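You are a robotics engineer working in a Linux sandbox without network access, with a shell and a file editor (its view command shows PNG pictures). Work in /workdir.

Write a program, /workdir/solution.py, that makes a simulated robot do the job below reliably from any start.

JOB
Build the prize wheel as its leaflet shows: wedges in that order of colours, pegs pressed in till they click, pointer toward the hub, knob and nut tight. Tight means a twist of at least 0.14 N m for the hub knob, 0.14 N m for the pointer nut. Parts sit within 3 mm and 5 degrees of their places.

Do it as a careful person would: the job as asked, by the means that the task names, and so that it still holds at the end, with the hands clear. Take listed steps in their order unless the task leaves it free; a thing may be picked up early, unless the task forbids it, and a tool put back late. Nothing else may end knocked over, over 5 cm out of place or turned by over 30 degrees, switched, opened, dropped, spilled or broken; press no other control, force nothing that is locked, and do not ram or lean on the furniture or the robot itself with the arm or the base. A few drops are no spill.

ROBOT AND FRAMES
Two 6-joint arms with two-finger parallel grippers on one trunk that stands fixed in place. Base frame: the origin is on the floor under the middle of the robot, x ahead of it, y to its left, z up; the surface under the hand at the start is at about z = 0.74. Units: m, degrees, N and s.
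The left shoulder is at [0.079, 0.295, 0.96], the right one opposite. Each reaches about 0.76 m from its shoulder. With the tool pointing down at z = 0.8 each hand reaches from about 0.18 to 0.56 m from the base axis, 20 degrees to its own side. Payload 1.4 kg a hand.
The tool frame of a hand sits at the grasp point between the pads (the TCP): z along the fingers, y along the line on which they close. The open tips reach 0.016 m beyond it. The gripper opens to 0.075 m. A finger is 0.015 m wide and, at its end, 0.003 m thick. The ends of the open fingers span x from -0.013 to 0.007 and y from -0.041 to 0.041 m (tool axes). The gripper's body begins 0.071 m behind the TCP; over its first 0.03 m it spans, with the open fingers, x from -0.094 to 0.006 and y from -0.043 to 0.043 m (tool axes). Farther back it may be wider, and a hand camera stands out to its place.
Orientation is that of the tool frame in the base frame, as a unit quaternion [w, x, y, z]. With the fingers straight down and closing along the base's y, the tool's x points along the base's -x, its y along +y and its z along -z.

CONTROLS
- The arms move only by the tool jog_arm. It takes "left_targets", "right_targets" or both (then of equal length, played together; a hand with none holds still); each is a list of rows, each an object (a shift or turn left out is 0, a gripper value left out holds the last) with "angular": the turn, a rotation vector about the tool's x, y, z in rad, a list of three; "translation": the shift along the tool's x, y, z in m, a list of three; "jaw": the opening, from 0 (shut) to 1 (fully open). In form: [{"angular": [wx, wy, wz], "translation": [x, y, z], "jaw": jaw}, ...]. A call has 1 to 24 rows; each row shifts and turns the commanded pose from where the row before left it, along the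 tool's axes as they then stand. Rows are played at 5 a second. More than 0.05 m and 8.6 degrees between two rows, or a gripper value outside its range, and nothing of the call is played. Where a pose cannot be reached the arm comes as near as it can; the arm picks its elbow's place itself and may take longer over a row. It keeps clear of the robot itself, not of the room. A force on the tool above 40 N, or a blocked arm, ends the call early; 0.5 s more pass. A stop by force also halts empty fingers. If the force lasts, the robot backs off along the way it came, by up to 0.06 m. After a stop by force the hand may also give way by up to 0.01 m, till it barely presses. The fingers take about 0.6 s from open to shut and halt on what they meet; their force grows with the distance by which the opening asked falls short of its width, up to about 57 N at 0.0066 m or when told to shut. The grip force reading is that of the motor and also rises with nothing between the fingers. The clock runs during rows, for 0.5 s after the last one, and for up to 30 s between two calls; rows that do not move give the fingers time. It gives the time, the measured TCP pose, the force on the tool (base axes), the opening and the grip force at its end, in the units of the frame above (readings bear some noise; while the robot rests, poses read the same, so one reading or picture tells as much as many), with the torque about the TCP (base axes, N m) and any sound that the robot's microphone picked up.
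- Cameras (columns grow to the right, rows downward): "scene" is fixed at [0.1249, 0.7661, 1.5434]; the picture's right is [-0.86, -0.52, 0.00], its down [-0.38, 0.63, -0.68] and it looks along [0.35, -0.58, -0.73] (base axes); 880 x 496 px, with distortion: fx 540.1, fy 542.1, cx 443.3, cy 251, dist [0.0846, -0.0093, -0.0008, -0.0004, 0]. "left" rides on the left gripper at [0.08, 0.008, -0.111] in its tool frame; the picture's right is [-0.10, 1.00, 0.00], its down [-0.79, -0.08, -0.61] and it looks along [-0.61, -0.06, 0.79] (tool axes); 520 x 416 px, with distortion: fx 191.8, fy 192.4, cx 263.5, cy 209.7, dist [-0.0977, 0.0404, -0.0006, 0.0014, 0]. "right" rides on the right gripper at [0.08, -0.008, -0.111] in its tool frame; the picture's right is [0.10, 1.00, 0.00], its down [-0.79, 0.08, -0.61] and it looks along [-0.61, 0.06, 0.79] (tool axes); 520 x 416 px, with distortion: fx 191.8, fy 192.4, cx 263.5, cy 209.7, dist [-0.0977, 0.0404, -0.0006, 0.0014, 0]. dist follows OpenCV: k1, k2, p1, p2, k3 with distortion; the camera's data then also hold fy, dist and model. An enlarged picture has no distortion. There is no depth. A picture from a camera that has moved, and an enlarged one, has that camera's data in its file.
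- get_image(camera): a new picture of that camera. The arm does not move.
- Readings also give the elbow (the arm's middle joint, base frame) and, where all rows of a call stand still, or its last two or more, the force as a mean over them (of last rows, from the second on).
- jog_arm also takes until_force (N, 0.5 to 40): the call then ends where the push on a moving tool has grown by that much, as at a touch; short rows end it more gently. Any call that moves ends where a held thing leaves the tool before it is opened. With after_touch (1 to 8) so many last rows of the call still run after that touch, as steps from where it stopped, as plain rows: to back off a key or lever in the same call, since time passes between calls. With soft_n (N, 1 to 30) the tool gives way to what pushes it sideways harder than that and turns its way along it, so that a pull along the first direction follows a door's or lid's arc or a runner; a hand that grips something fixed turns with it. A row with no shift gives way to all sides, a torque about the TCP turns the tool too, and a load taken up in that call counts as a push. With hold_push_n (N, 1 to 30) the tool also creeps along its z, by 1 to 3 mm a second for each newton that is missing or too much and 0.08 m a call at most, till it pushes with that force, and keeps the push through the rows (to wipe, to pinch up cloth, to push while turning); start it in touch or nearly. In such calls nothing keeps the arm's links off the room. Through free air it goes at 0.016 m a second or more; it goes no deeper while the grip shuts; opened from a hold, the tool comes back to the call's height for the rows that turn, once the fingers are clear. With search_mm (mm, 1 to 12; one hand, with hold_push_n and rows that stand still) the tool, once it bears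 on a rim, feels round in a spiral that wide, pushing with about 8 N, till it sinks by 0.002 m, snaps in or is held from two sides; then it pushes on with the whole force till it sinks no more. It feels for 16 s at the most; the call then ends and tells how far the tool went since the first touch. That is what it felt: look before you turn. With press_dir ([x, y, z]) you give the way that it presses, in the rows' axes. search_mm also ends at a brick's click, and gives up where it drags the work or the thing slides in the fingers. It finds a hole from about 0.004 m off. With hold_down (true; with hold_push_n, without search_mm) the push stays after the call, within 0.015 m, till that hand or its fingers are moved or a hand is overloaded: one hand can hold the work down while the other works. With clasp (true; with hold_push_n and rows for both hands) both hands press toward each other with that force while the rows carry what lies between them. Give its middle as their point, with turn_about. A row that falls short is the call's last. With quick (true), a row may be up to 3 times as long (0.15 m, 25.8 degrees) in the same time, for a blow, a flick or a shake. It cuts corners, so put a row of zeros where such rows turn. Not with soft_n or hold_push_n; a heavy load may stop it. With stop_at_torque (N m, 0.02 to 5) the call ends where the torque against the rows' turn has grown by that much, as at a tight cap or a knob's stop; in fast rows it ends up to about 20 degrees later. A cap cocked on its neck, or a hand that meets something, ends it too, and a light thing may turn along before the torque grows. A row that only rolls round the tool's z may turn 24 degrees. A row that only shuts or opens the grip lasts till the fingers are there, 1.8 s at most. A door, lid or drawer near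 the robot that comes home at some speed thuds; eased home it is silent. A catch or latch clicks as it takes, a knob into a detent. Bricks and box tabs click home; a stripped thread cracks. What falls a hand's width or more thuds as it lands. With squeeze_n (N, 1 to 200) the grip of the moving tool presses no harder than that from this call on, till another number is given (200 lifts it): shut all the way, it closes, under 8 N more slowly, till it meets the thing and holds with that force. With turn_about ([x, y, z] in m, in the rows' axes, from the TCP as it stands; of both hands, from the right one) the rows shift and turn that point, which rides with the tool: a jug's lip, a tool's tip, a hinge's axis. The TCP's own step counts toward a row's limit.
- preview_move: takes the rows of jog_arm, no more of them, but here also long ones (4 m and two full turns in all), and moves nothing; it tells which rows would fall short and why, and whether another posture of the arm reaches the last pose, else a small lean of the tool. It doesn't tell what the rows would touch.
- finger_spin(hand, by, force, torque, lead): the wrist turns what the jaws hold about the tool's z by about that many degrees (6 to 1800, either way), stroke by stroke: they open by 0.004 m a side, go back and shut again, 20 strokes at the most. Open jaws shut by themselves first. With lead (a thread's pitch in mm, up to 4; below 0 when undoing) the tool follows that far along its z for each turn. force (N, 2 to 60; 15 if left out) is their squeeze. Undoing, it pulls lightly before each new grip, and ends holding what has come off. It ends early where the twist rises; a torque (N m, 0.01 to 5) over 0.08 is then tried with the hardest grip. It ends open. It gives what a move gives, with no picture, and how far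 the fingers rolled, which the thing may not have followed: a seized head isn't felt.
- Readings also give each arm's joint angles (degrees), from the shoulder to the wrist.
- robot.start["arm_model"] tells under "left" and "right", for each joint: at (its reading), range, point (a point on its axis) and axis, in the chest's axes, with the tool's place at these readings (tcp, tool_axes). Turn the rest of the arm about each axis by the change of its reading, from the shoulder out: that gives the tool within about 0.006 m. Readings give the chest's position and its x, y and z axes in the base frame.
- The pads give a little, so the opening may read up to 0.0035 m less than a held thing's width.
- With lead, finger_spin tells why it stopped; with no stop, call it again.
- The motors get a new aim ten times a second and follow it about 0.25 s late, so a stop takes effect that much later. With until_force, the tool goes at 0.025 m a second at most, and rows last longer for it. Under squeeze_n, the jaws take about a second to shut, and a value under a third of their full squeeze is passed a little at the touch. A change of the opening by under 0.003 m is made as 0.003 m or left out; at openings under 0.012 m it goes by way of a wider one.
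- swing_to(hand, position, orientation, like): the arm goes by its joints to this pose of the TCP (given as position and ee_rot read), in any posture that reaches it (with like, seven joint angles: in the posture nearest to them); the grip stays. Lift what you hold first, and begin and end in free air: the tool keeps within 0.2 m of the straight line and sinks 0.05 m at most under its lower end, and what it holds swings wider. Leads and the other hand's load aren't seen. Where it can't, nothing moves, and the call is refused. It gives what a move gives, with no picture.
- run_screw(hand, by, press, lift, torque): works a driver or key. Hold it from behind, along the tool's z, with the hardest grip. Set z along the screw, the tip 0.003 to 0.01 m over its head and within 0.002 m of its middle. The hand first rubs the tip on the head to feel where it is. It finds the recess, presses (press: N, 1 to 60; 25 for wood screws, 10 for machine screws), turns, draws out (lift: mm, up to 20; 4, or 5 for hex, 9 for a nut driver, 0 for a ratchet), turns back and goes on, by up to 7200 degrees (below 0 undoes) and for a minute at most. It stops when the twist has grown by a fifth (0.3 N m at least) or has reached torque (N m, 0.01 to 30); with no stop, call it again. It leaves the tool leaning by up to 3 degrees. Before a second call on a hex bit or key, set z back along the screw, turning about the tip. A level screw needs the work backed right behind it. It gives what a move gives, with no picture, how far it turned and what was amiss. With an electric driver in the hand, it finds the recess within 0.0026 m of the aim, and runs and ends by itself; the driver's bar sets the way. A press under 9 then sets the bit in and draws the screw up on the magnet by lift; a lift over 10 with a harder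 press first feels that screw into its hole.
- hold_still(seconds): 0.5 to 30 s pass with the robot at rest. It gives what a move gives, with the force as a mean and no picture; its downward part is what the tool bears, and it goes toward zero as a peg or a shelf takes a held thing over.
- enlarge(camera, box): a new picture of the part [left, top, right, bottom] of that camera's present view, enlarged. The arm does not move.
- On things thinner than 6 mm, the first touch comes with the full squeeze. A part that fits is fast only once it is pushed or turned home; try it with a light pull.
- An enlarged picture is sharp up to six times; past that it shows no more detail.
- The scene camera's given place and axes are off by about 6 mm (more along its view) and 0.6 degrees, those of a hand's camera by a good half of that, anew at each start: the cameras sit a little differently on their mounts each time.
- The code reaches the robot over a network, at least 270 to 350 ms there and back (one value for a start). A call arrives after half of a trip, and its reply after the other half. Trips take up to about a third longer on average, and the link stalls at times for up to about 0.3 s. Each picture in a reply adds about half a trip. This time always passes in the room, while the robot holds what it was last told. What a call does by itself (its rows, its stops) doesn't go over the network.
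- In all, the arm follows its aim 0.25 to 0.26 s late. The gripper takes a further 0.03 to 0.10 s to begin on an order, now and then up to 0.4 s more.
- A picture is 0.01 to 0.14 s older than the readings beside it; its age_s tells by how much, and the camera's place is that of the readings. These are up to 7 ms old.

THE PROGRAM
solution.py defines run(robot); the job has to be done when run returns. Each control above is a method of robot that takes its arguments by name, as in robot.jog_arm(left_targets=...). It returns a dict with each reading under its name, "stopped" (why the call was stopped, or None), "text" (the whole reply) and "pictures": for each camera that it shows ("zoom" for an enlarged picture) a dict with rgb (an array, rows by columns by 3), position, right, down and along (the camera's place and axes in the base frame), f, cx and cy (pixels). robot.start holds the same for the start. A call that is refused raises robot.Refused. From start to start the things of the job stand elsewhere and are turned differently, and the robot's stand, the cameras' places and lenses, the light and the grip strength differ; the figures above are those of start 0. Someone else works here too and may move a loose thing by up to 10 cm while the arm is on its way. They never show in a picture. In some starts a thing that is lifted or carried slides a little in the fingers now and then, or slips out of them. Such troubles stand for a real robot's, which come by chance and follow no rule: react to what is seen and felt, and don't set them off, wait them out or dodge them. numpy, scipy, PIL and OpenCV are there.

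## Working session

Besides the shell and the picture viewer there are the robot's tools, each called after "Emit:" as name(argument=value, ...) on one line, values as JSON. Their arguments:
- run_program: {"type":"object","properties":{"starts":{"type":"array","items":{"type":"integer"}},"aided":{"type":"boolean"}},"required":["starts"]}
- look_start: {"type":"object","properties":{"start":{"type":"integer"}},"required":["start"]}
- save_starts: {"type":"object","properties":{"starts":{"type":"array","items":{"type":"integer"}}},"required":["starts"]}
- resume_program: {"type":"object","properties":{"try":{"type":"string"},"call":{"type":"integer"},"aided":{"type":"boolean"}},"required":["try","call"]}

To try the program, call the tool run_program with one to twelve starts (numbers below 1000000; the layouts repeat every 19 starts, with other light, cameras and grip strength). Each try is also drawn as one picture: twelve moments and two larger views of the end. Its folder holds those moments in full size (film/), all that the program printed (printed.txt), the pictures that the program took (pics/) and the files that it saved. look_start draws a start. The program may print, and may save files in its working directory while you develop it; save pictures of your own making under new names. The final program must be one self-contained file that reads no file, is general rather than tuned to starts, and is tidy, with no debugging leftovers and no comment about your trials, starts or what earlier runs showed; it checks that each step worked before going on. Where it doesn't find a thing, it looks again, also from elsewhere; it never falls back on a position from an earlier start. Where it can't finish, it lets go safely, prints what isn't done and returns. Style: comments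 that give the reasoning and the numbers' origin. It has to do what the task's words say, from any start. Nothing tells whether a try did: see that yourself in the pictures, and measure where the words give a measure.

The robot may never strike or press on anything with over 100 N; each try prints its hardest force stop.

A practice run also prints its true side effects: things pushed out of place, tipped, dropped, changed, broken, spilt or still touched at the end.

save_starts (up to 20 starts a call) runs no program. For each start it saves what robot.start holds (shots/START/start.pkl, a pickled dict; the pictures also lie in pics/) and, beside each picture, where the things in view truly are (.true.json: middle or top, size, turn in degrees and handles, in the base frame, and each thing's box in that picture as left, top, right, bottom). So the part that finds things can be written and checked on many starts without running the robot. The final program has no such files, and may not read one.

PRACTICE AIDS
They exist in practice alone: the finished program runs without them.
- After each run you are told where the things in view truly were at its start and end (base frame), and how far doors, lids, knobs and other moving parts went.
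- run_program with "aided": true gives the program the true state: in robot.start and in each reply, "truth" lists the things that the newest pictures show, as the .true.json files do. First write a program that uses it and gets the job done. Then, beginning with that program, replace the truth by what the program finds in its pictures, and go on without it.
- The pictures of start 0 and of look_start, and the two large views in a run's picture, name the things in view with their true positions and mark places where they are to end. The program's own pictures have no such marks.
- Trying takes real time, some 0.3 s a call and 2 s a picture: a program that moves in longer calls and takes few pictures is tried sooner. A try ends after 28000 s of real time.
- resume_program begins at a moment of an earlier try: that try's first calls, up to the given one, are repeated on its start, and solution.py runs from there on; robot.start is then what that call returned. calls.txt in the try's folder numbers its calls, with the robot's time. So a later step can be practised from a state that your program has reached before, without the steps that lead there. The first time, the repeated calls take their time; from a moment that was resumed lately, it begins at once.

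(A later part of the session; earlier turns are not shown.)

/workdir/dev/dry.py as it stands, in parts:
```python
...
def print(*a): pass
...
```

```bash
cd /workdir; cat dev/spy.py | head -80; cat dev/full.py; cat dev/dry.py | head -40
```

```text
import pickle, time, os
np.set_printoptions(suppress=True, precision=3, linewidth=220)
class Spy:
    """dev wrapper: counts calls"""
    def __init__(s, robot, n=0):
        s.robot = robot; s.start = robot.start; s.Refused = robot.Refused; s.n = n; s.truth = None; s.spent = 0
    def __getattr__(s, name):
        if name.startswith('__') or name == 'robot': raise AttributeError(name)
        f = getattr(s.robot, name)
        def call(**kw):
            s.n += 1; t = time.time()
            if 'inject' in DEV and name == 'jog_arm':
                k, gap = DEV.pop('inject'); rows = next(v for u, v in kw.items() if u.endswith('targets')); rows[min(k, len(rows) - 1)]['jaw'] = float(min(gap / FULL_GAP, 1))
            r = f(**kw); s.spent += time.time() - t
            if 'truth' in r: s.truth = r['truth']; log_truth(r['truth'])
            return r
        return call
    def __getstate__(s): return {'n': s.n, 'start': s.start, 'spent': s.spent}
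    def __setstate__(s, d): s.__dict__.update(d)
SEEN = []; T0 = time.time()
def log_truth(t):
    t = t['things'] if isinstance(t, dict) else t; out = []; first = not SEEN
    for o in t:
        v = np.r_[np.array(o['centre']) * 1000 - [0, 0, 740], o.get('yaw', 0), o.get('tilt', 0)]; name = o['name'].split()[-1]
        if name in ('bearing', 'collar', 'post') or (name == 'peg' and v[4] < 20): v[3] = 0
        near = [k for k, (n, u) in enumerate(SEEN) if n == name and np.abs(u - v)[:3].max() < 8]
        if near and (np.abs(SEEN[near[-1]][1] - v) <= [2, 2, 1, 2, 1]).all(): continue
        for k in near[::-1]: SEEN.pop(k)
        SEEN.append((name, v)); out.append('%s(%d,%d,%d y%d t%d)' % (name, *np.rint(v)))
    job = DEV.get('job'); held = job and job.load and job.load.part.name.split()[-1 if 'wedge' in job.load.part.name else 0]
    if out: note('T', *out, level=1 + (first or len(out) == 1 and out[0].split('(')[0] == held))
class _P(pickle.Pickler):
    def reducer_override(s, o):
        if isinstance(o, type) and o.__name__ in globals() and globals()[o.__name__] is o: return (eval, ('NAMES[%r]' % o.__name__,))
        return NotImplemented
def save(name, obj):
    with open(name, 'wb') as f: _P(f).dump(obj)
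def load(name):
    import builtins; builtins.NAMES = globals()
    with open(name, 'rb') as f: return pickle.load(f)
def survey_of(s):
    import glob
    r, arms, P = load(glob.glob(f'/workdir/runs/01[456]_start{s}/survey.pkl')[0])
    for a in arms: a.command = a.chain.seat @ a.command
    for p in P: p.locate(p.joints - p.motors - p.play - p.arm.bend(p.motors))
    return r, arms, P
DEV = {'level': 1, 'n': 0, 'pics': [], 'robot': None, 'ck': 0}
def fmt(v):
    if isinstance(v, (float, np.floating)): return '%.2f' % v
    if isinstance(v, np.ndarray): return '[' + ' '.join('%.1f' % u for u in v.ravel()) + ']'
    return str(v)
def note(*a, level=1):
    if level > 1: a = ('~', *a)
    line = '#%d ' % (DEV['robot'].n if DEV['robot'] else 0) + ' '.join(map(fmt, a))
    with open('log.txt', 'a') as f: f.write(line + '\n')
def show(picture, name, shape, before, seen, merit):
    d = difference(seen.pose, before)
    note(name, 'q', seen.quality, 'merit', float(merit), d[:3] / DEG, d[3:] / MM)
    im = picture.rgb.copy()
    for u, v in drawn_lines(picture, shape, seen.pose, [(picture.hand, picture.tool)])[0]: cv2.circle(im, (int(u * 16), int(v * 16)), 12, (0, 255, 0), -1, cv2.LINE_AA, 4)
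    n = DEV['robot'].n
    cv2.putText(im, '%d %s %.2f' % (n, name, seen.quality), (4, 20), 0, .7, (255, 255, 0), 2)
    os.makedirs('fits', exist_ok=True); cv2.imwrite('fits/%04d.jpg' % n, im[:, :, ::-1])
def checkpoint(job):
    for a in job.arms: a.reply = None
    os.makedirs('ck', exist_ok=True); B = job.bench
    state = dict(arms=[{k: v for k, v in a.__dict__.items() if k not in ('robot', 'lens')} for a in job.arms], arm=job.arms.index(job.arm),
                 parts={k: (p.pose, p.rests.index(p.rest), p.fitted, {u: v for u, v in p.__dict__.items() if u not in ('name', 'shape', 'colour', 'period', 'rests', 'rest', 'pose', 'fitted')}) for k, p in B.parts.items()},
                 bench={k: (v.astype(np.float16) if getattr(v, 'dtype', None) in (np.float32, np.float64) and v.shape == MAP_SIZE else v) for k, v in B.__dict__.items() if k not in ('arms', 'parts', 'stand', 'disc')},
                 load=job.load and (job.load.part.name, *job.load[1:]), lens=[{k: v for k, v in a.lens.items() if k != 'rgb'} for a in job.arms],
                 rest={k: v for k, v in job.__dict__.items() if k not in ('arms', 'arm', 'bench', 'load')})
    save('ck/%d.pkl' % DEV['robot'].n, state); note('CHECKPOINT')
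def restore(robot, run, n):
    s = load(f'/workdir/runs/{run}/ck/{n}.pkl'); robot = DEV['robot'] = Spy(robot, n)
    job = Job.__new__(Job); job.arms = []; DEV['job'] = job; job.unsure = job.shaken = False; job.suspect = None; job.__dict__.update(s['rest'])
    for d, lens in zip(s['arms'], s['lens']):
        a = Arm.__new__(Arm); a.__dict__.update(d); a.robot = robot; a.heard = ''; a.shunned = d.get('shunned', []); a.tip = d.get('tip', np.zeros(3)); a.trim = a.trim * ('tip' in d); a.lens = dict(lens, rgb=np.zeros((416, 520, 3), np.uint8)); job.arms.append(a)
    job.arm = job.arms[s['arm']]; B = job.bench = Bench(job.arms)
    B.__dict__.update({k: (v.astype(np.float32) if getattr(v, 'dtype', None) == np.float16 else v) for k, v in s['bench'].items()})
    for k, (pose, rest, fitted, more) in s['parts'].items(): p = B.parts[k]; p.pose, p.rest, p.fitted = pose, p.rests[rest], fitted; p.__dict__.update(more)
def main(robot):
    robot = DEV['robot'] = Spy(robot); job = DEV['job'] = Job(robot)
    job.build(); job.retire()
exec(open('dev/lib.py').read())
import traceback
OUT=[]
def note(*a,level=1):
    if a[0]=='PLAN': OUT.append('%s%s%s%s'%(a[1].replace(' wedge','').replace('peg ','p'),a[2][0].upper(),'' if a[6] else '>','(%.0f)'%a[4] if a[4]>(4 if a[6] else 7) else '')+('/%d'%round(a[8]) if a[8]>43 else '')+('s' if a[12]>a[10]+1 else '')+('w%d'%a[10] if a[1][:3] in('peg','poi') and abs(a[10]-15)>2 else ''))
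    if a[0]=='draw in': OUT.append('in%d:%d,%d,%d'%(a[1],*a[2]))
    if a[0]=='TURN': OUT.append('turn%d'%a[1])
    if a[0]=='HOVER' and a[3]>3: OUT.append('hover(%.0f)'%a[3])
    if a[0]=='TROUBLE': OUT.append('\n  !! %s'%a[1])
    if a[0]=='travel' and a[3]<2: OUT.append('e%d'%a[3])
def checkpoint(job): pass
print_=print
def print(*a): pass
def review(*a): pass
class Rb: Refused=ZeroDivisionError
def teleport(s,way,jaw=None): s.motors=way[-1]-s.bend(way[-1]); s.play=s.play*0; s.gap=jaw or s.gap
Arm.sweep=teleport; Arm.settle=lambda *a:None
class Dry(Job):
    def at(s,T): teleport(s.arm,[s.arm.chain.joints(T,12*DEG)])
    def take(s,part,grip):
        hold=grip.hold;w=grip.width
        s.travel(shift(z=HOVER)@part.pose@grip.approach,s.opening(part.pose@grip.approach,grip.span,part))
        if s.rng.random()<s.p:
            room=s.bench.room(s.bench.obstacles([part]));r=length(carry(inverse(part.footing)@part.pose,part.shape.corners)[:,:2]).max()
            for _ in range(30):
                a=s.rng.uniform(0,7);T=shift(*s.rng.uniform(.04,.1)*np.array([np.cos(a),np.sin(a)]))@part.pose
                if room[cell_of(place_of(T))]>r+.008 and min(apart(place_of(T),b.chain.base) for b in s.arms)<.66: part.pose=T;OUT.append('MOVED');return 1
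        s.at(part.pose@grip.approach);s.arm.gap=w;s.load=Load(part,inverse(hold),w,0,part.pose);part.pose=None;k=len(OUT);s.draw_in();d=s.bench.inside[cell_of(place_of(s.load.origin))];OUT.extend(['NODRAW%d'%(d*1000)]*int(d<.07 and len(OUT)==k))
    def drop(s,goal,up):
        if s.load is None: return
        s.travel(shift(z=up)@goal@inverse(s.load.pose));p=s.load.part;p.pose=goal;s.load=None;return p
    def fit(s,part,goal):
        if s.drop(goal,s.bench.seats(part)[1]+.025): part.fitted=True
    def put_down(s,goal):
        part=s.drop(nudged(goal,np.r_[0,0,s.rng.normal(0,.03),s.rng.normal(0,.001,2),0]),.02)
        if part: part.rest = min(part.rests, key=lambda rest: abs(rest.pose[2, 2] - goal[2, 2]));part.pose = flattened(part.footing, 0.0) @ part.rest.pose
    def press(s,peg):
        s.hover_over(peg,PEG_HEAD,grip_costs(s.arms,s.bench.obstacles([peg]),PEG_HEAD,peg.pose[None])[:,0]);peg.fast=True
    def screw(s,part):
        s.hover_over(part,part.rest.firm,stroke_costs(s.arms,s.bench.obstacles([part]),part.rest.firm,(shift(z=.003)@part.pose)[None])[:,0]);part.fast=True
```

```bash
cd /workdir; cat dev/src/20_arm.py; cat dev/src/70_hands.py
```

```text
# ---------------------------------------------------------------------------------------------
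# One arm: where it truly is, and how to get it somewhere in spite of its friction
# ---------------------------------------------------------------------------------------------

# Joint properties, heading to roll, measured on this robot by slow ramps and by pressing on the table.
STIFFNESS = np.array([80.0, 80, 80, 10, 10, 10])                      # N m per rad
DRAG = np.array([0.2, 0.75, 0.55, 0.38, 0.4, 0.38]) * DEG           # lag behind a steady command
BACKLASH = np.array([0.135, 0.025, 0.01, 0.02, 0.04, 0.035]) * DEG    # half the play the motor misses
# Unknown at each start: six joint zeros, the camera's turn and shift on its mount, two wrist sags.
FLAW_SPREAD = np.r_[[1.5 * DEG] * 6, [0.5 * DEG] * 3, [3 * MM] * 3, [0.2 * DEG] * 2]
SAG = np.array([0.5, 0.75]) * DEG          # droop of wrist pitch and swing with the hand held level
FULL_GAP = 0.075
ROW_GRAIN = np.array([[0.01 * DEG], [0.1 * MM]])
# Just enough to break each joint loose; shoulder and elbow go opposite ways, which moves the hand least.
# The heading joint is left out: after a shake there is no telling where it stands within its play.
SHAKE = np.outer(np.r_[np.linspace(2, 0.5, 11) * (-1) ** np.arange(11), 0], [0, 1, -0.7, -0.45, 0.45, 0.4]) * DEG


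class Arm:
    """Keeps the commanded pose, the motor angles and the calibration of one arm."""

    def __init__(self, robot, side):
        self.robot, self.side = robot, side
        self.chain = Chain(robot.start, side)
        self.lens = robot.start["pictures"][side]
        self.flaws = np.zeros(len(FLAW_SPREAD))
        self.play = np.zeros(6)      # where the links stand within their backlash
        self.trim = np.zeros(6)      # learnt turn and shift by which the hand sags under its command
        self.tip = np.zeros(3)       # the point of the hand, or of its load, that has to be exact
        self.motors = None
        self.table_shade = None
        self.heard = ""
        self.shunned = []            # joint angles at which something went wrong
        self.take_reading(robot.start)
        self.command = self.read_pose

    def take_reading(self, reply):
        value = {key[len(self.side) + 1:]: v for key, v in reply.items() if key.startswith(self.side)}
        self.reply, self.gap = reply, value["finger_gap"]
        self.heard += reply.get("heard") or ""
        if reply.get("heard") or reply.get("stopped"): note('HEARD/STOP', reply.get("heard"), reply.get("stopped"))  # dev
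        self.moment = np.array(value["moment"])
        self.force = np.array(value["contact_force"])  # dev
        self.read_pose = shift(*value["position"])
        self.read_pose[:3, :3] = Rotation.from_quat(np.roll(value["ee_rot"], -1)).as_matrix()
        self.read_pose = self.chain.seat @ self.read_pose
        # Angles, position and orientation are each rounded; weighted together they are finer.
        q = self.chain.signed(value["joint angles"])
        pose = self.chain.pose(q)
        weight = 1 / np.r_[[0.05 * DEG] * 3, [0.1 * MM] * 3, [0.04 * DEG] * 6]
        system = np.vstack([self.chain.jacobian(q, place_of(pose)), np.eye(6)])
        misfit = np.r_[difference(self.read_pose, pose), np.zeros(6)]
        q = q + np.linalg.lstsq(system * weight[:, None], misfit * weight, rcond=None)[0]
        if self.motors is not None:
            self.play = np.clip(self.play - (q - self.motors), -BACKLASH, BACKLASH)
        self.motors = q

    def bend(self, q, flaws=None):
        """True joint angles less the motors' readings, backlash apart."""
        flaws = self.flaws if flaws is None else flaws
        pitch = q[1] + q[2] + q[3]
        lever = np.array([np.sin(pitch), np.cos(pitch) * np.sin(q[4])])
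        return flaws[:6] + np.r_[0, 0, 0, (SAG + flaws[12:]) * lever, 0]

    @property
    def joints(self):
        return self.motors + self.play + self.bend(self.motors)

    @property
    def pose(self):
        return self.chain.pose(self.joints)

    @property
    def berth(self):
        """Where the hand waits, out of the other one's way."""
        side = np.sign(self.chain.base[1])
        return hand_pose([0.25, 0.42 * side, 0.25], 0.3 * side, 0.0)

    def mount(self, flaws=None):
        flaws = self.flaws if flaws is None else flaws
        return self.chain.mount @ rigid(flaws[6:9], flaws[9:12])

    def reseat(self, correction):
        self.chain.seat, self.command = correction @ self.chain.seat, correction @ self.command

    def slack(self, q):
        return np.minimum(self.chain.slack(q), self.chain.slack(q - self.flaws[:6]))

    def aim(self, q, way=0.0):
        """The command that leaves the true joints at q when they arrive moving this way (-1 to 1)."""
        return q - self.bend(q) + way * (DRAG + BACKLASH) - (1 - np.abs(way)) * self.play

    def send(self, commands, jaw=None, then=(), **options):
        """Plays commanded joint angles, a row each (more where the step is too long for one).

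        The fingers go to the gap jaw on the way, and then to the other gaps one after another.
        """
        rows, last = [], self.command
        for pose in self.chain.pose(np.array(commands)):
            step = difference(nudged(pose, self.trim), last)
            count = int(max(length(step[3:]) / 0.048, length(step[:3]) / (8.3 * DEG))) + 1
            for _ in range(count):
                # The robot rounds each row to 0.01 degrees and 0.1 mm, which would add up unnoticed.
                angular, translation = np.round(step.reshape(2, 3) @ last[:3, :3] / count / ROW_GRAIN) * ROW_GRAIN
                rows.append({"angular": angular.tolist(), "translation": translation.tolist()})
                last = last @ rigid(angular, translation)
        if jaw is not None:
            rows[0]["jaw"] = min(float(jaw) / FULL_GAP, 1.0)
        # A row that does nothing but move the fingers lasts till they are there.
        rows += [{"jaw": min(float(gap) / FULL_GAP, 1.0)} for gap in then]
        for first in range(0, len(rows), 24):
            self.take_reading(self.robot.jog_arm(**{self.side + "_targets": rows[first:first + 24]},
                                                 **options))
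            if self.reply["stopped"] or "out of reach" in self.reply["text"]:
                note('TEXT', [line for line in self.reply["text"].splitlines() if not line.startswith(("left_", "right_", "chest"))])  # dev
                self.command = self.read_pose
                why = self.reply["stopped"] or "out of reach"
                raise Trouble(f"the {self.side} arm was stopped at {self.reply['t']:.0f} s: {why}")
        self.command = last

    def line(self, start, end, stride):
        """Joint angles along the straight line between two tool poses, held within the limits."""
        step = difference(end, start)
        shares = np.linspace(0, 1, int(max(length(step[3:]), 0.2 * length(step[:3])) / stride) + 2)
        q = self.chain.joints(np.array([nudged(start, step * share) for share in shares[1:]]), LEAST_BEND)
        return np.clip(q, *(self.chain.limits + [[3 * DEG], [-3 * DEG]]))

    def sweep(self, waypoints, jaw=None):
        """Through these true joint angles at travelling speed."""
        commands = [self.aim(self.joints)]
        for q in waypoints:
            commands += list(self.chain.steps(commands[-1], self.aim(q), 40 * MM))
        # The last row is split and repeated, so that the arm is at rest when the call ends.
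        commands[-1:] = [0.3 * commands[-2] + 0.7 * commands[-1], commands[-1], commands[-1]]
        self.send(commands[1:], jaw)

    def spare_heading(self, path):
        """The same places for the tip, with the heading joint left where it is if the wrist can
        make up for that. Its play is 2 mm at the hand, and does no harm as long as it rests."""
        stay = self.joints[0] - path[:, :1]
        if np.abs(stay).max() > 0.7 * DEG:
            return path
        effect = self.chain.jacobian(path[-1], carry(self.chain.pose(path[-1]), self.tip[None])[0])
        effect[:3] *= 0.01
        return path + stay * np.r_[1, -np.linalg.lstsq(effect[:, 1:], effect[:, 0], rcond=None)[0]]

    def give(self, push):
        """How far the joints yield when the tip pushes down with this force."""
        return -push * self.chain.jacobian(self.joints, carry(self.pose, self.tip[None])[0])[5] / STIFFNESS

    def glide(self, pose, stride=7 * MM, push=0.0, **options):
        """Along a straight line; each command leads its joint by as much as friction holds it back."""
        path = np.vstack([self.joints, self.spare_heading(self.line(self.pose, pose, stride))])
        path[1:] += self.give(push)
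        way = np.clip((path[-1] - path[0]) / (0.5 * DEG), -1, 1)
        path = [*path[1:-1], *(path[-1] + share * (path[-2] - path[-1]) for share in (0.5, 0.2, 0))]
        self.send([self.aim(q, way) for q in path], **options)
        note('  glide', way, (path[-1] - self.joints) / DEG, level=2)  # dev

    def follow(self, poses, push=0.0):
        """Through tool poses a row apart, on a curve along which joints may change their direction."""
        path = self.chain.joints(poses)
        way = np.clip(np.gradient(path, axis=0) / (0.08 * DEG), -1, 1)
        self.send([self.aim(q + self.give(push), w) for q, w in zip(path, way)])

    def settle(self, pose, tolerance, arc=UP):
        """Brings the tip over its place, or onto the arc that leads down to it. Stuck joints move only
        in jumps of some 3 mm, but a fading shake leaves each within 0.2 degrees of where its motor pulls it."""
        for gain in (0.85, 0.6, 0.4, 0.4, 0.3, 0.3):
            q = self.spare_heading(self.chain.joints(pose, LEAST_BEND)[None])[0]
            self.send(self.aim(q, np.eye(6)[0] * np.sign(np.round(q[0] - self.joints[0], 4))) + SHAKE)
            sag = difference(self.chain.pose(np.r_[(self.joints[0] + q[0]) / 2, q[1:]]), self.pose)
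            limit = np.repeat([4 * DEG, 25 * MM], 3)
            self.trim = np.clip(self.trim + gain * sag, -limit, limit)
            miss = (carry(self.pose, self.tip[None]) - carry(pose, self.tip[None]))[0]
            note('settle', miss / MM, 'trim', self.trim[:3] / DEG, self.trim[3:] / MM, level=1 + (tolerance > .005))  # dev
            if length(miss - miss[2] * arc) < tolerance and abs(miss[2]) < 2.2 * MM + tolerance:
                return

    def grip(self, gap, squeeze=200, by_way_of=()):
        """Opens or shuts the fingers, with the arm's springs let down so that it does not jump."""
        self.send([self.aim(self.joints)], then=[*by_way_of, gap], squeeze_n=squeeze)

    def picture(self, around=None):
        """The whole view, or an enlargement of the part of it that holds these points."""
        if around is None:
            raw = self.robot.get_image(camera=self.side)["pictures"][self.side]
        else:
            pixels = Picture(self.lens, self.pose @ self.mount()).project(around)
            size = np.array(self.lens["rgb"].shape[1::-1])
            low, high = np.clip([pixels.min(0), pixels.max(0)], 0, size)
            # Past six times an enlargement shows no more detail.
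            half = size / 2 * np.clip(((high - low) / size).max(), 1 / 6, 1)
            middle = np.clip((low + high) / 2, half, size - half)
            box = [int(v) for v in np.r_[middle - half, middle + half]]
            raw = self.robot.enlarge(camera=self.side, box=box)["pictures"]["zoom"]
        picture = Picture(raw, None)
        picture.arm, picture.play, picture.gap = self, self.play, self.gap
        picture.motors = self.chain.joints(self.chain.seat @ camera_pose(raw) @ inverse(self.chain.mount))
        picture.locate()
        return picture


class Picture:
    """A picture with its lens and the calibrated place of its camera."""

    def __init__(self, raw, pose):
        self.rgb, self.pose = np.asarray(raw["rgb"]), pose
        self.focal = np.array([raw["f"], raw.get("fy", raw["f"])])
        self.centre = np.array([raw["cx"], raw["cy"]]) - 0.5    # OpenCV counts from pixel middles
        self.distortion = np.array(raw.get("dist", np.zeros(5)), float)
        self.size = np.array(self.rgb.shape[1::-1])

    def locate(self, extra=0.0):
        self.joints = self.motors + self.play + self.arm.bend(self.motors) + extra
        self.tool = self.arm.chain.pose(self.joints)
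        self.pose = self.tool @ self.arm.mount()

    @property
    def hand(self):
        return hand_shape(round(self.gap / MM))

    def slopes(self):
        """Along columns and rows, of each colour; the root evens out dark and bright parts."""
        tone = cv2.GaussianBlur(np.sqrt(self.rgb.astype(np.float32) + 8), (0, 0), 0.9)
        return [cv2.Sobel(tone, cv2.CV_32F, 1 - k, k, scale=1 / 8) for k in (0, 1)]

    def labels(self):
        return colour_labels(self)

    def project(self, points):
        local = (points - place_of(self.pose)) @ self.pose[:3, :3]
        flat = local[..., :2] / np.maximum(local[..., 2:], 1e-3)
        if self.distortion.any():
            k1, k2, p1, p2, _ = self.distortion
            flat = np.clip(flat, -3, 3)
            x, y = flat[..., 0], flat[..., 1]
            r2 = x * x + y * y
            radial = 1 + k1 * r2 + k2 * r2 * r2
            flat = np.stack([x * radial + 2 * p1 * x * y + p2 * (r2 + 2 * x * x),
                             y * radial + p1 * (r2 + 2 * y * y) + 2 * p2 * x * y], -1)
        return flat * self.focal + self.centre

    def undistort(self, pixels):
        flat = ((np.asarray(pixels, float) - self.centre) / self.focal).reshape(-1, 1, 2)
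        until = (cv2.TERM_CRITERIA_COUNT, 30, 0)
        return cv2.undistortPointsIter(flat, np.eye(3), self.distortion, None, None, until)[:, 0]

    def rays(self, pixels):
        flat = self.undistort(pixels)
        return unit(np.c_[flat, np.ones(len(flat))]) @ self.pose[:3, :3].T

    def shows(self, pixels, border=2):
        return ((pixels >= border) & (pixels <= self.size - 1 - border)).all(-1)
# ---------------------------------------------------------------------------------------------
# Looking, taking and putting
# ---------------------------------------------------------------------------------------------

HOVER = 45 * MM     # over a grip: near enough for a sharp look, and the open fingers hide nothing
SQUEEZE = 35        # N
# A held part: its pose in tool axes, the gap, the arm's trim without it, and where it came from.
Load = collections.namedtuple("Load", "part pose width trim origin")


def flattened(pose, height):
    return upright(at_height(place_of(pose), height), yaw_of(pose))


def box_around(point, size):
    return point + size * np.array(list(itertools.product((-1, 1), repeat=3)))


class Hands:
    """Moves one arm at a time, while the other waits at its side."""

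    def __init__(self, robot):
        self.arms = [Arm(robot, side) for side in SIDES]
< truncated lines 280-302 >
...ds = [shift(z=max(floor - pose[2, 3], 0)) @ pose for pose in (arm.pose, goal)]
            up = arm.line(arm.pose, ends[0], 30 * MM)
            down = arm.line(goal, ends[1], 30 * MM)[::-1]
            across = arm.chain.pose(np.vstack([up[-1], arm.chain.steps(up[-1], down[0], 15 * MM)]))
            if obstacles.clears(across, max(arm.gap, gap or 0), ease, load).all():
                break
        else:
            raise Trouble("the hand has no free way")
        note('travel', arm.side, 'ease', ease, 'floor', floor, level=1 + (ease == 2))  # dev
        arm.sweep([*up, *down, arm.chain.joints(goal)], gap)
        arm.settle(goal, 10 * MM)

    def look_round(self, point, size, count=3):
        """Pictures of a place from several sides, as steep as the arm allows."""
        self.use(min(self.arms, key=lambda arm: apart(arm.chain.base, point) - 0.1 * (arm is self.arm)))
        arm, pictures = self.arm, []
        sides, slants = np.mgrid[-60:61:20, 5:66:10].reshape(2, -1) * DEG
        heading = np.arctan2(*(point - arm.chain.base)[1::-1])
        # The fingers hide the middle of the view; it is free 15 degrees off the tool's axis.
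        sight = np.array([-np.sin(15 * DEG), 0, np.cos(15 * DEG)])
        tools = (hand_pose(point, heading + sides, slants - 15 * DEG)
                 @ shift(*(-max(0.24, 2.2 * size) * sight - place_of(arm.mount()))))
        tools = np.vstack([shift(z=rise) @ tools for rise in (0.0, 0.04)])
        worth = np.exp(-strain(arm, tools, 0.0)) * self.bench.obstacles().clears(tools, FULL_GAP, 2)
        worth *= arm.chain.joints(tools)[:, 2] < 142 * DEG    # with the elbow at 148, the hand meets the shoulder
        while len(pictures) < count and worth.max() > 0:
            tool = tools[worth.argmax()]
            self.travel(tool, FULL_GAP)
            pictures.append(arm.picture(point + size * np.array([[1, 0, 0], [-1, 0, 0], [0, 1, 0], [0, -1, 0]])))
            eyes = place_of(tools @ arm.mount())
            worth *= np.minimum(length(eyes - place_of(tool @ arm.mount())) / 0.15, 1) ** 2
        return pictures

    def screens(self, picture, but=()):
        """What may stand between the camera and the thing looked at."""
        things = [(part.shape, part.pose) for part in self.bench.placed(but)]
        things = [thing for thing in things if apart(place_of(thing[1]), place_of(picture.pose)) < 0.35]
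        if self.load and self.load.part not in but:
            things.append((self.load.part.shape, picture.tool @ self.load.pose))
        return [(picture.hand, picture.tool)] + things

    def spot(self, part, spread):
        """A close look at a part. Returns where it is seen, and how sure it is that this is the part."""
        middle = carry(part.pose, part.shape.corners).mean(0)
        picture = self.arm.picture(box_around(middle, 0.3 * part.shape.size + 6 * MM))
        screens = self.screens(picture, [part]) + [(FLOOR, part.footing)] * (not part.fitted)
        seen = observe(picture, part.shape, part.pose, spread, screens)
        # Seen at a glancing angle, colours pale; sharp edges then make up for that.
        merit = seen.quality * max(colour_fit([picture], part.shape, seen.pose, part.colour), 0.5)
        show(picture, 'spot ' + part.name, part.shape, part.pose, seen, merit)  # dev
        return seen.pose, merit

    def sight(self, parts, point, size, yaw):
        """A look round this point at parts of the assembly that move as one; yaw is their doubt in degrees."""
        bench = self.bench
        picture = self.arm.picture(box_around(point, size))
        pose, shape = flattened(parts[0].pose, bench.height_of(parts[0])), joined(parts)
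        seen = observe(picture, shape, pose, spread_of(0.25, yaw, 2, 0.6), self.screens(picture, parts))
        show(picture, 'sight ' + parts[0].name, shape, parts[0].pose, seen, 0)  # dev
        if seen.quality < 0.28:
            raise Trouble(f"the {parts[0].name} is not where it was")
        bench.move_on_axle(parts, seen.pose)

    def opening(self, tool, width, part):
        """How wide the fingers may open round the part, with the tool there."""
        wide, narrow = opened(width, OPENINGS)
        return wide if self.bench.obstacles([part]).clears(tool, wide, 1) else narrow

    def reach_for(self, part, tool, gap):
        """Down from above until the open fingers are round the part."""
        arm = self.arm
        top = carry(part.pose, part.shape.corners)[:, 2].max()
        tips = carry(tool, hand_shape(0).corners)[:, 2].min()
        over = shift(z=np.clip(top - tips + 5 * MM, 0, HOVER)) @ tool
        arm.glide(over, 12 * MM, jaw=gap)
        arm.settle(over, 1.5 * MM)
        arm.glide(tool, 5 * MM)
        note('reach', part.name, (place_of(arm.pose) - place_of(tool)) / MM)  # dev
        if length(place_of(arm.pose) - place_of(tool)) > 2.2 * MM:
            arm.settle(tool, 1.5 * MM)
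        if length(place_of(arm.pose) - place_of(tool)) > 4 * MM:
            raise Trouble(f"the fingers did not get round the {part.name}")

    def close_on(self, part, width, squeeze=SQUEEZE):
        # Shut at one go, the fingers may flick a part that can roll away. They take steps of 3 mm, down to 12 mm.
        steps = np.arange(self.arm.gap, max(width - 2 * MM, 12 * MM), -3.2 * MM)[1:]
        self.arm.grip(0.0, squeeze, () if part.fitted or part.rest.upright else steps)
        note('gap', self.arm.gap / MM, 'of', width / MM, level=1 + (squeeze < 20))  # dev
        # The pads give by up to 3.5 mm.
        if not -4.5 * MM < self.arm.gap - width < 2 * MM:
            raise Trouble(f"the fingers did not close on the {part.name}")

    def take(self, part, grip):
        arm, gap = self.arm, self.opening(part.pose @ grip.approach, grip.span, part)
        self.travel(shift(z=HOVER) @ part.pose @ grip.approach, gap)
        pose, merit = self.spot(part, spread_of(0.5, 0.3 / max(part.shape.size, 0.05), 2.5, 0.8))
        if merit < 0.3:
            part.lose()
            raise Trouble(f"the {part.name} is not where it was")
        part.lay(pose)
        if arm.slack(arm.chain.joints(part.pose @ grip.approach)) < 2 * DEG:
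            raise Trouble(f"the {part.name} lies too far off for this grip")
        self.reach_for(part, deepened(arm, part.pose @ grip.approach), gap)
        self.close_on(part, grip.width)
        # The fingers have centred the part between them and turned it square to them.
        part.pose = part.pose @ grip.approach @ inverse(grip.hold)
        held = inverse(arm.pose) @ part.pose
        held = shift(y=inverse(grip.hold)[1, 3] - held[1, 3]) @ held
        self.load, part.pose = Load(part, held, arm.gap, arm.trim, part.pose), None
        self.draw_in()

    def draw_in(self):
        """No part is raised high at the table's edge, for what fell to the floor would be out of reach."""
        arm, inside, place = self.arm, self.bench.inside, place_of(self.load.origin)
        steps = np.mgrid[-90:91:30, -90:91:30, 40:81:20].reshape(3, -1).T * MM
        gain = np.minimum(inside[cell_of(place + steps)], 0.11) - inside[cell_of(place)]
        worth = gain - 0.2 * apart(steps, np.zeros(2)) - 0.4 * steps[:, 2]
        obstacles, load = self.bench.obstacles(), self.load_skin
        for step in steps[np.argsort(-worth)[:np.sum(worth > 0)]]:
            over, goal = shift(z=step[2]) @ arm.pose, shift(*step) @ arm.pose
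            way = arm.line(over, goal, 25 * MM)
            if np.isfinite(strain(arm, goal)) and obstacles.clears(arm.chain.pose(way), arm.gap, 2, load).all():
                note('draw in', inside[cell_of(place)] / MM, step / MM)  # dev
                return arm.sweep([*arm.line(arm.pose, over, 25 * MM), *way])

    def check_load(self):
        """Looks how the part sits in the fingers."""
        arm, (part, held, width, *_) = self.arm, self.load
        if arm.gap < width - 4 * MM:
            raise Trouble(f"the {part.name} slipped out of the fingers")
        picture = arm.picture(carry(arm.pose @ held, 1.15 * part.shape.corners - 0.15 * part.shape.corners.mean(0)))
        # Between the pads it can slide and swing, but hardly move along their closing line.
        axes = np.kron(np.eye(2), picture.tool[:3, :3])
        firm, loose = (axes @ np.diag(np.r_[np.multiply(turns, DEG), np.multiply(shifts, MM)] ** 2) @ axes.T
                       for turns, shifts in (((1, 2, 2), (0.8, 0.8, 0.8)), ((2, 7, 4), (3.5, 1.2, 3.5))))
        hand = [(picture.hand, picture.tool)]
        seen = observe(picture, part.shape, picture.tool @ held, firm, hand)
        show(picture, 'held ' + part.name, part.shape, picture.tool @ held, seen, 0)  # dev
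        for _ in range(3):
            other = observe(picture, part.shape, seen.pose, loose, hand)
            if other.quality < seen.quality + 0.05:
                break
            seen = other
            show(picture, 'SLID ' + part.name, part.shape, picture.tool @ held, seen, 0)  # dev
        if seen.quality < 0.4:
            raise Trouble(f"the {part.name} has shifted in the fingers")
        self.load = self.load._replace(pose=inverse(picture.tool) @ seen.pose)
        arm.tip = place_of(self.load.pose)
        note('  change in tool axes', difference(self.load.pose, held)[:3] / DEG, difference(self.load.pose, held)[3:] / MM, 'gap', arm.gap / MM)  # dev

    def height_over(self, goal):
        """How far the held part still is above this pose."""
        return (self.arm.pose @ self.load.pose)[2, 3] - goal[2, 3]

    def lower(self, goal, most=6):
        """Down to the goal in steps so short that the soft arm cannot push hard; where the part
        sticks, with up to so many newtons more. Returns the height that is left."""
        arm, tool, push = self.arm, goal @ inverse(self.load.pose), 0.0
        left = self.height_over(goal)
        while push <= most and left > 1.2 * MM:
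            before = left
            arm.glide(shift(z=max(before - 16 * MM, -0.5 * MM * most)) @ tool, 5 * MM, push)
            left = self.height_over(goal)
            note('lower', before / MM, '->', left / MM, 'push', push, (place_of(arm.pose @ self.load.pose) - place_of(goal))[:2] / MM, arm.force[2])  # dev
            if before - left < min(5 * MM, 0.5 * before):
                push += 3
        return left

    def let_go(self, pose):
        """Leaves the held part at this pose and draws the hand up."""
        arm, load = self.arm, self.load
        self.load, load.part.pose, arm.tip, arm.trim = None, pose, np.zeros(3), load.trim
        arm.grip(self.opening(arm.pose, load.width + 2 * MM, load.part))
        arm.glide(shift(z=HOVER) @ arm.pose)

    def put_down(self, goal):
        self.travel(shift(z=20 * MM) @ goal @ inverse(self.load.pose))
        self.check_load()
        part = self.load.part
        if self.lower(goal) > 6 * MM:    # the flattest part is 10 mm high
            raise Trouble(f"something lies where the {part.name} was to be put down")
        self.let_go(shift(*(place_of(self.arm.pose @ self.load.pose) - place_of(goal))[:2]) @ goal)
        part.rest = min(part.rests, key=lambda rest: abs(rest.pose[2, 2] - goal[2, 2]))
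        part.pose = flattened(part.footing, 0.0) @ part.rest.pose
        part.put_at.append(place_of(goal))

    def withdraw(self):
        """After a mishap the hand rises clear, and what it still holds goes back where it came from."""
        arm, load = self.arm, self.load
        arm.send([arm.aim(arm.joints)] * 3)    # time for the fingers to shut, if they are empty
        if load and arm.gap < load.width - 4 * MM:
            load.part.lose(place_of(arm.pose))
            self.load, arm.trim = None, load.trim
        if not self.load:
            arm.tip = np.zeros(3)
            arm.grip(arm.gap + 8 * MM)
        arm.glide(shift(z=HOVER) @ arm.pose)
        if self.load:
            self.travel(shift(z=30 * MM) @ load.origin @ inverse(load.pose))
            self.lower(load.origin, 3)
            self.let_go(load.origin)
        self.shaken = False

    def slide(self, parts, handle, hold, width, path):
        """Leads the first of these parts through these poses, with the tool at hold in its axes."""
        arm, part = self.arm, parts[0]
        gap = opened(width, OPENINGS[1] if part.fitted else OPENINGS[0])
        self.reach_for(handle, part.pose @ hold, gap)
        self.close_on(handle, width)
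        held = inverse(arm.pose) @ part.pose
        for pose in path:
            arm.glide(pose @ hold, 8 * MM)
        # The drag bends the soft arm; so much farther it has to aim.
        arm.glide(nudged(pose @ hold, difference(pose @ hold, arm.pose)), 5 * MM)
        note('slid', difference(arm.pose @ held, path[-1]) * 1000)  # dev
        self.bench.move_on_axle(parts, flattened(arm.pose @ held, part.pose[2, 3]))
        arm.grip(gap)
        arm.glide(shift(z=HOVER + 0.01) @ arm.pose)

    def shoulder_line(self, tool):
        """Joint angles at this pose, and the turn of the shoulder alone that lowers the load by a metre.

        However the shoulder jerks, the load then keeps to a known arc, and is not pushed aside.
        """
        q = self.arm.chain.joints(tool)
        return q, np.eye(6)[1] / -self.arm.chain.jacobian(q, place_of(tool @ self.load.pose))[5, 1]

    def probe(self, goal, entry, enough):
        """Tries to slip the held part onto its shaft or into its hole, which begins entry above the goal."""
        arm = self.arm
        q, per_metre = self.shoulder_line(shift(z=entry - 1 * MM) @ goal @ inverse(self.load.pose))
        if arm.slack(q - 7 * MM * per_metre) < 0:
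            raise Trouble(f"the {self.load.part.name} has turned in the fingers by more than the arm can make up for")
        start = arm.chain.pose(q - 7 * MM * per_metre)
        arm.glide(start)
        arm.settle(start, 0.8 * MM, -arm.chain.jacobian(q, place_of(start @ self.load.pose))[3:] @ per_metre)
        start = arm.spare_heading(arm.chain.joints(start)[None])[0]
        # Friction takes up to 11 mm of the command; what is left pushes with 7 N at the most.
        for depths in ((8, 10, 12, 14, 16), (18, 19), (21, 22), (24, 25), (27, 28)):
            arm.send([arm.aim(start + depth * MM * per_metre) for depth in depths])
            sunk = entry - self.height_over(goal)
            note('probe sunk', sunk / MM, (place_of(arm.pose @ self.load.pose) - place_of(goal))[:2] / MM, arm.force)  # dev
            if sunk > 4 * MM:
                break
        return sunk > enough and apart(place_of(arm.pose @ self.load.pose), place_of(goal)) < 6 * MM

    def comes_up(self):
        """Whether the held part follows a pull of some 3 N, which is half the weight of the stand."""
        arm, height = self.arm, self.arm.pose[2, 3]
        q, per_metre = self.shoulder_line(arm.pose)
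        arm.send([arm.aim(q - rise * MM * per_metre) for rise in (0, 4, 7, 9, 11, 13, 13)])
        note('pull rise', (arm.pose[2, 3] - height) / MM, arm.force)  # dev
        return arm.pose[2, 3] - height > 3.5 * MM
```

```bash
cd /workdir; python3 - <<'E'
import cv2,numpy as np,json
d='runs/064_start301/pics/'
ims=[]
for n in [464,472,473,490,493,496,499,521,524,527,532,560]:
    im=cv2.imread(d+'%d_zoom.png'%n); im=cv2.resize(im,(400,400*im.shape[0]//im.shape[1]))
    im=cv2.copyMakeBorder(im,0,400-im.shape[0],0,0,0) if im.shape[0]<400 else im[:400]
    cv2.putText(im,str(n),(5,20),0,.7,(0,255,255),2); ims.append(im)
cv2.imwrite('/tmp/a.png',np.vstack([np.hstack(ims[i:i+4]) for i in (0,4,8)]))
E
```

```text
(no output)
```

View /tmp/a.png

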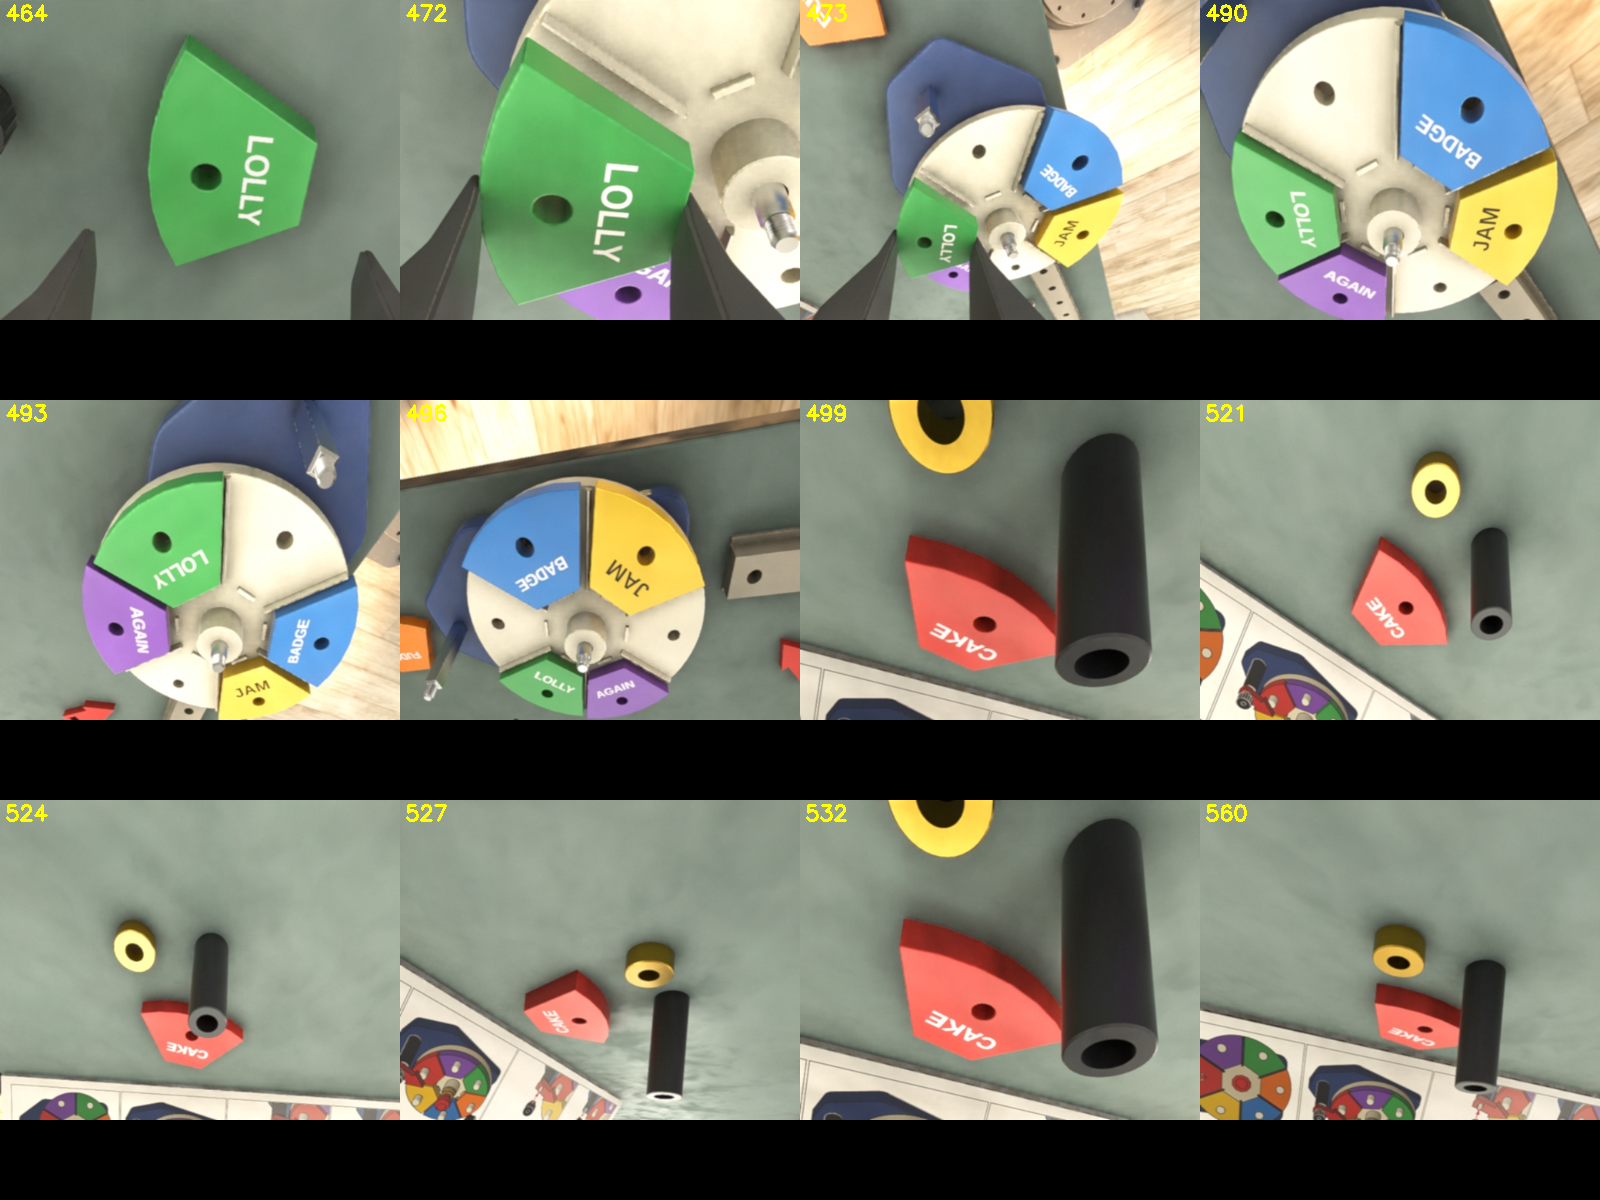

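```bash
cd /workdir; python3 - <<'E'
import cv2,numpy as np,json,glob,os
d='runs/064_start303/'
calls=[l.split() for l in open(d+'calls.txt') if l.split() and l.split()[0].isdigit()]
pc=[c for c in calls if c[3] in('enlarge','get_image')]
fs=sorted(glob.glob(d+'pics/*.png'),key=lambda f:int(os.path.basename(f).split('_')[0]))
print(len(pc),len(fs),[os.path.basename(f) for f in fs[:6]])
fs=fs[len(fs)-len(pc):] if len(fs)>=len(pc) else fs
pc=pc[len(pc)-len(fs):]
sel=[(c,f) for c,f in zip(pc,fs) if float(c[1])>2850]
print(len(sel))
ims=[]
for c,f in sel:
    im=cv2.resize(cv2.imread(f),(250,200)); cv2.putText(im,'%s %ds %s'%(c[0],float(c[1]),os.path.basename(f)[:4]),(3,14),0,.5,(0,255,255),1); ims.append(im)
for k in range(0,len(ims),48):
    ch=ims[k:k+48]; ch+= [np.zeros_like(ims[0])]*(-len(ch)%8)
    cv2.imwrite('/tmp/b%d.png'%(k//48),np.vstack([np.hstack(ch[i:i+8]) for i in range(0,len(ch),8)]))
E
ls /tmp/b?.png; grep -h "settle" runs/063_start130/log.txt | awk 'NR%40==0' | cut -c1-120 | head -24
```

```text
331 334 ['000_scene.png', '000_left.png', '000_right.png', '003_left.png', '006_left.png', '008_left.png']
150
/tmp/b0.png
/tmp/b1.png
/tmp/b2.png
/tmp/b3.png
#221 ~ settle [1.7 1.1 -0.2] trim [0.2 -0.2 0.0] [0.0 0.1 2.2]
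#375 settle [0.1 0.2 -0.4] trim [0.1 -0.2 0.0] [1.2 0.1 3.6]
#559 ~ settle [-1.1 0.8 0.4] trim [-0.2 -0.4 0.1] [1.6 -0.3 2.0]
#742 settle [-1.8 -0.6 -1.7] trim [0.2 -0.3 0.1] [2.0 1.0 2.7]
#1094 settle [0.5 0.2 -1.2] trim [-0.2 -0.1 -0.2] [-0.6 0.1 1.8]
```

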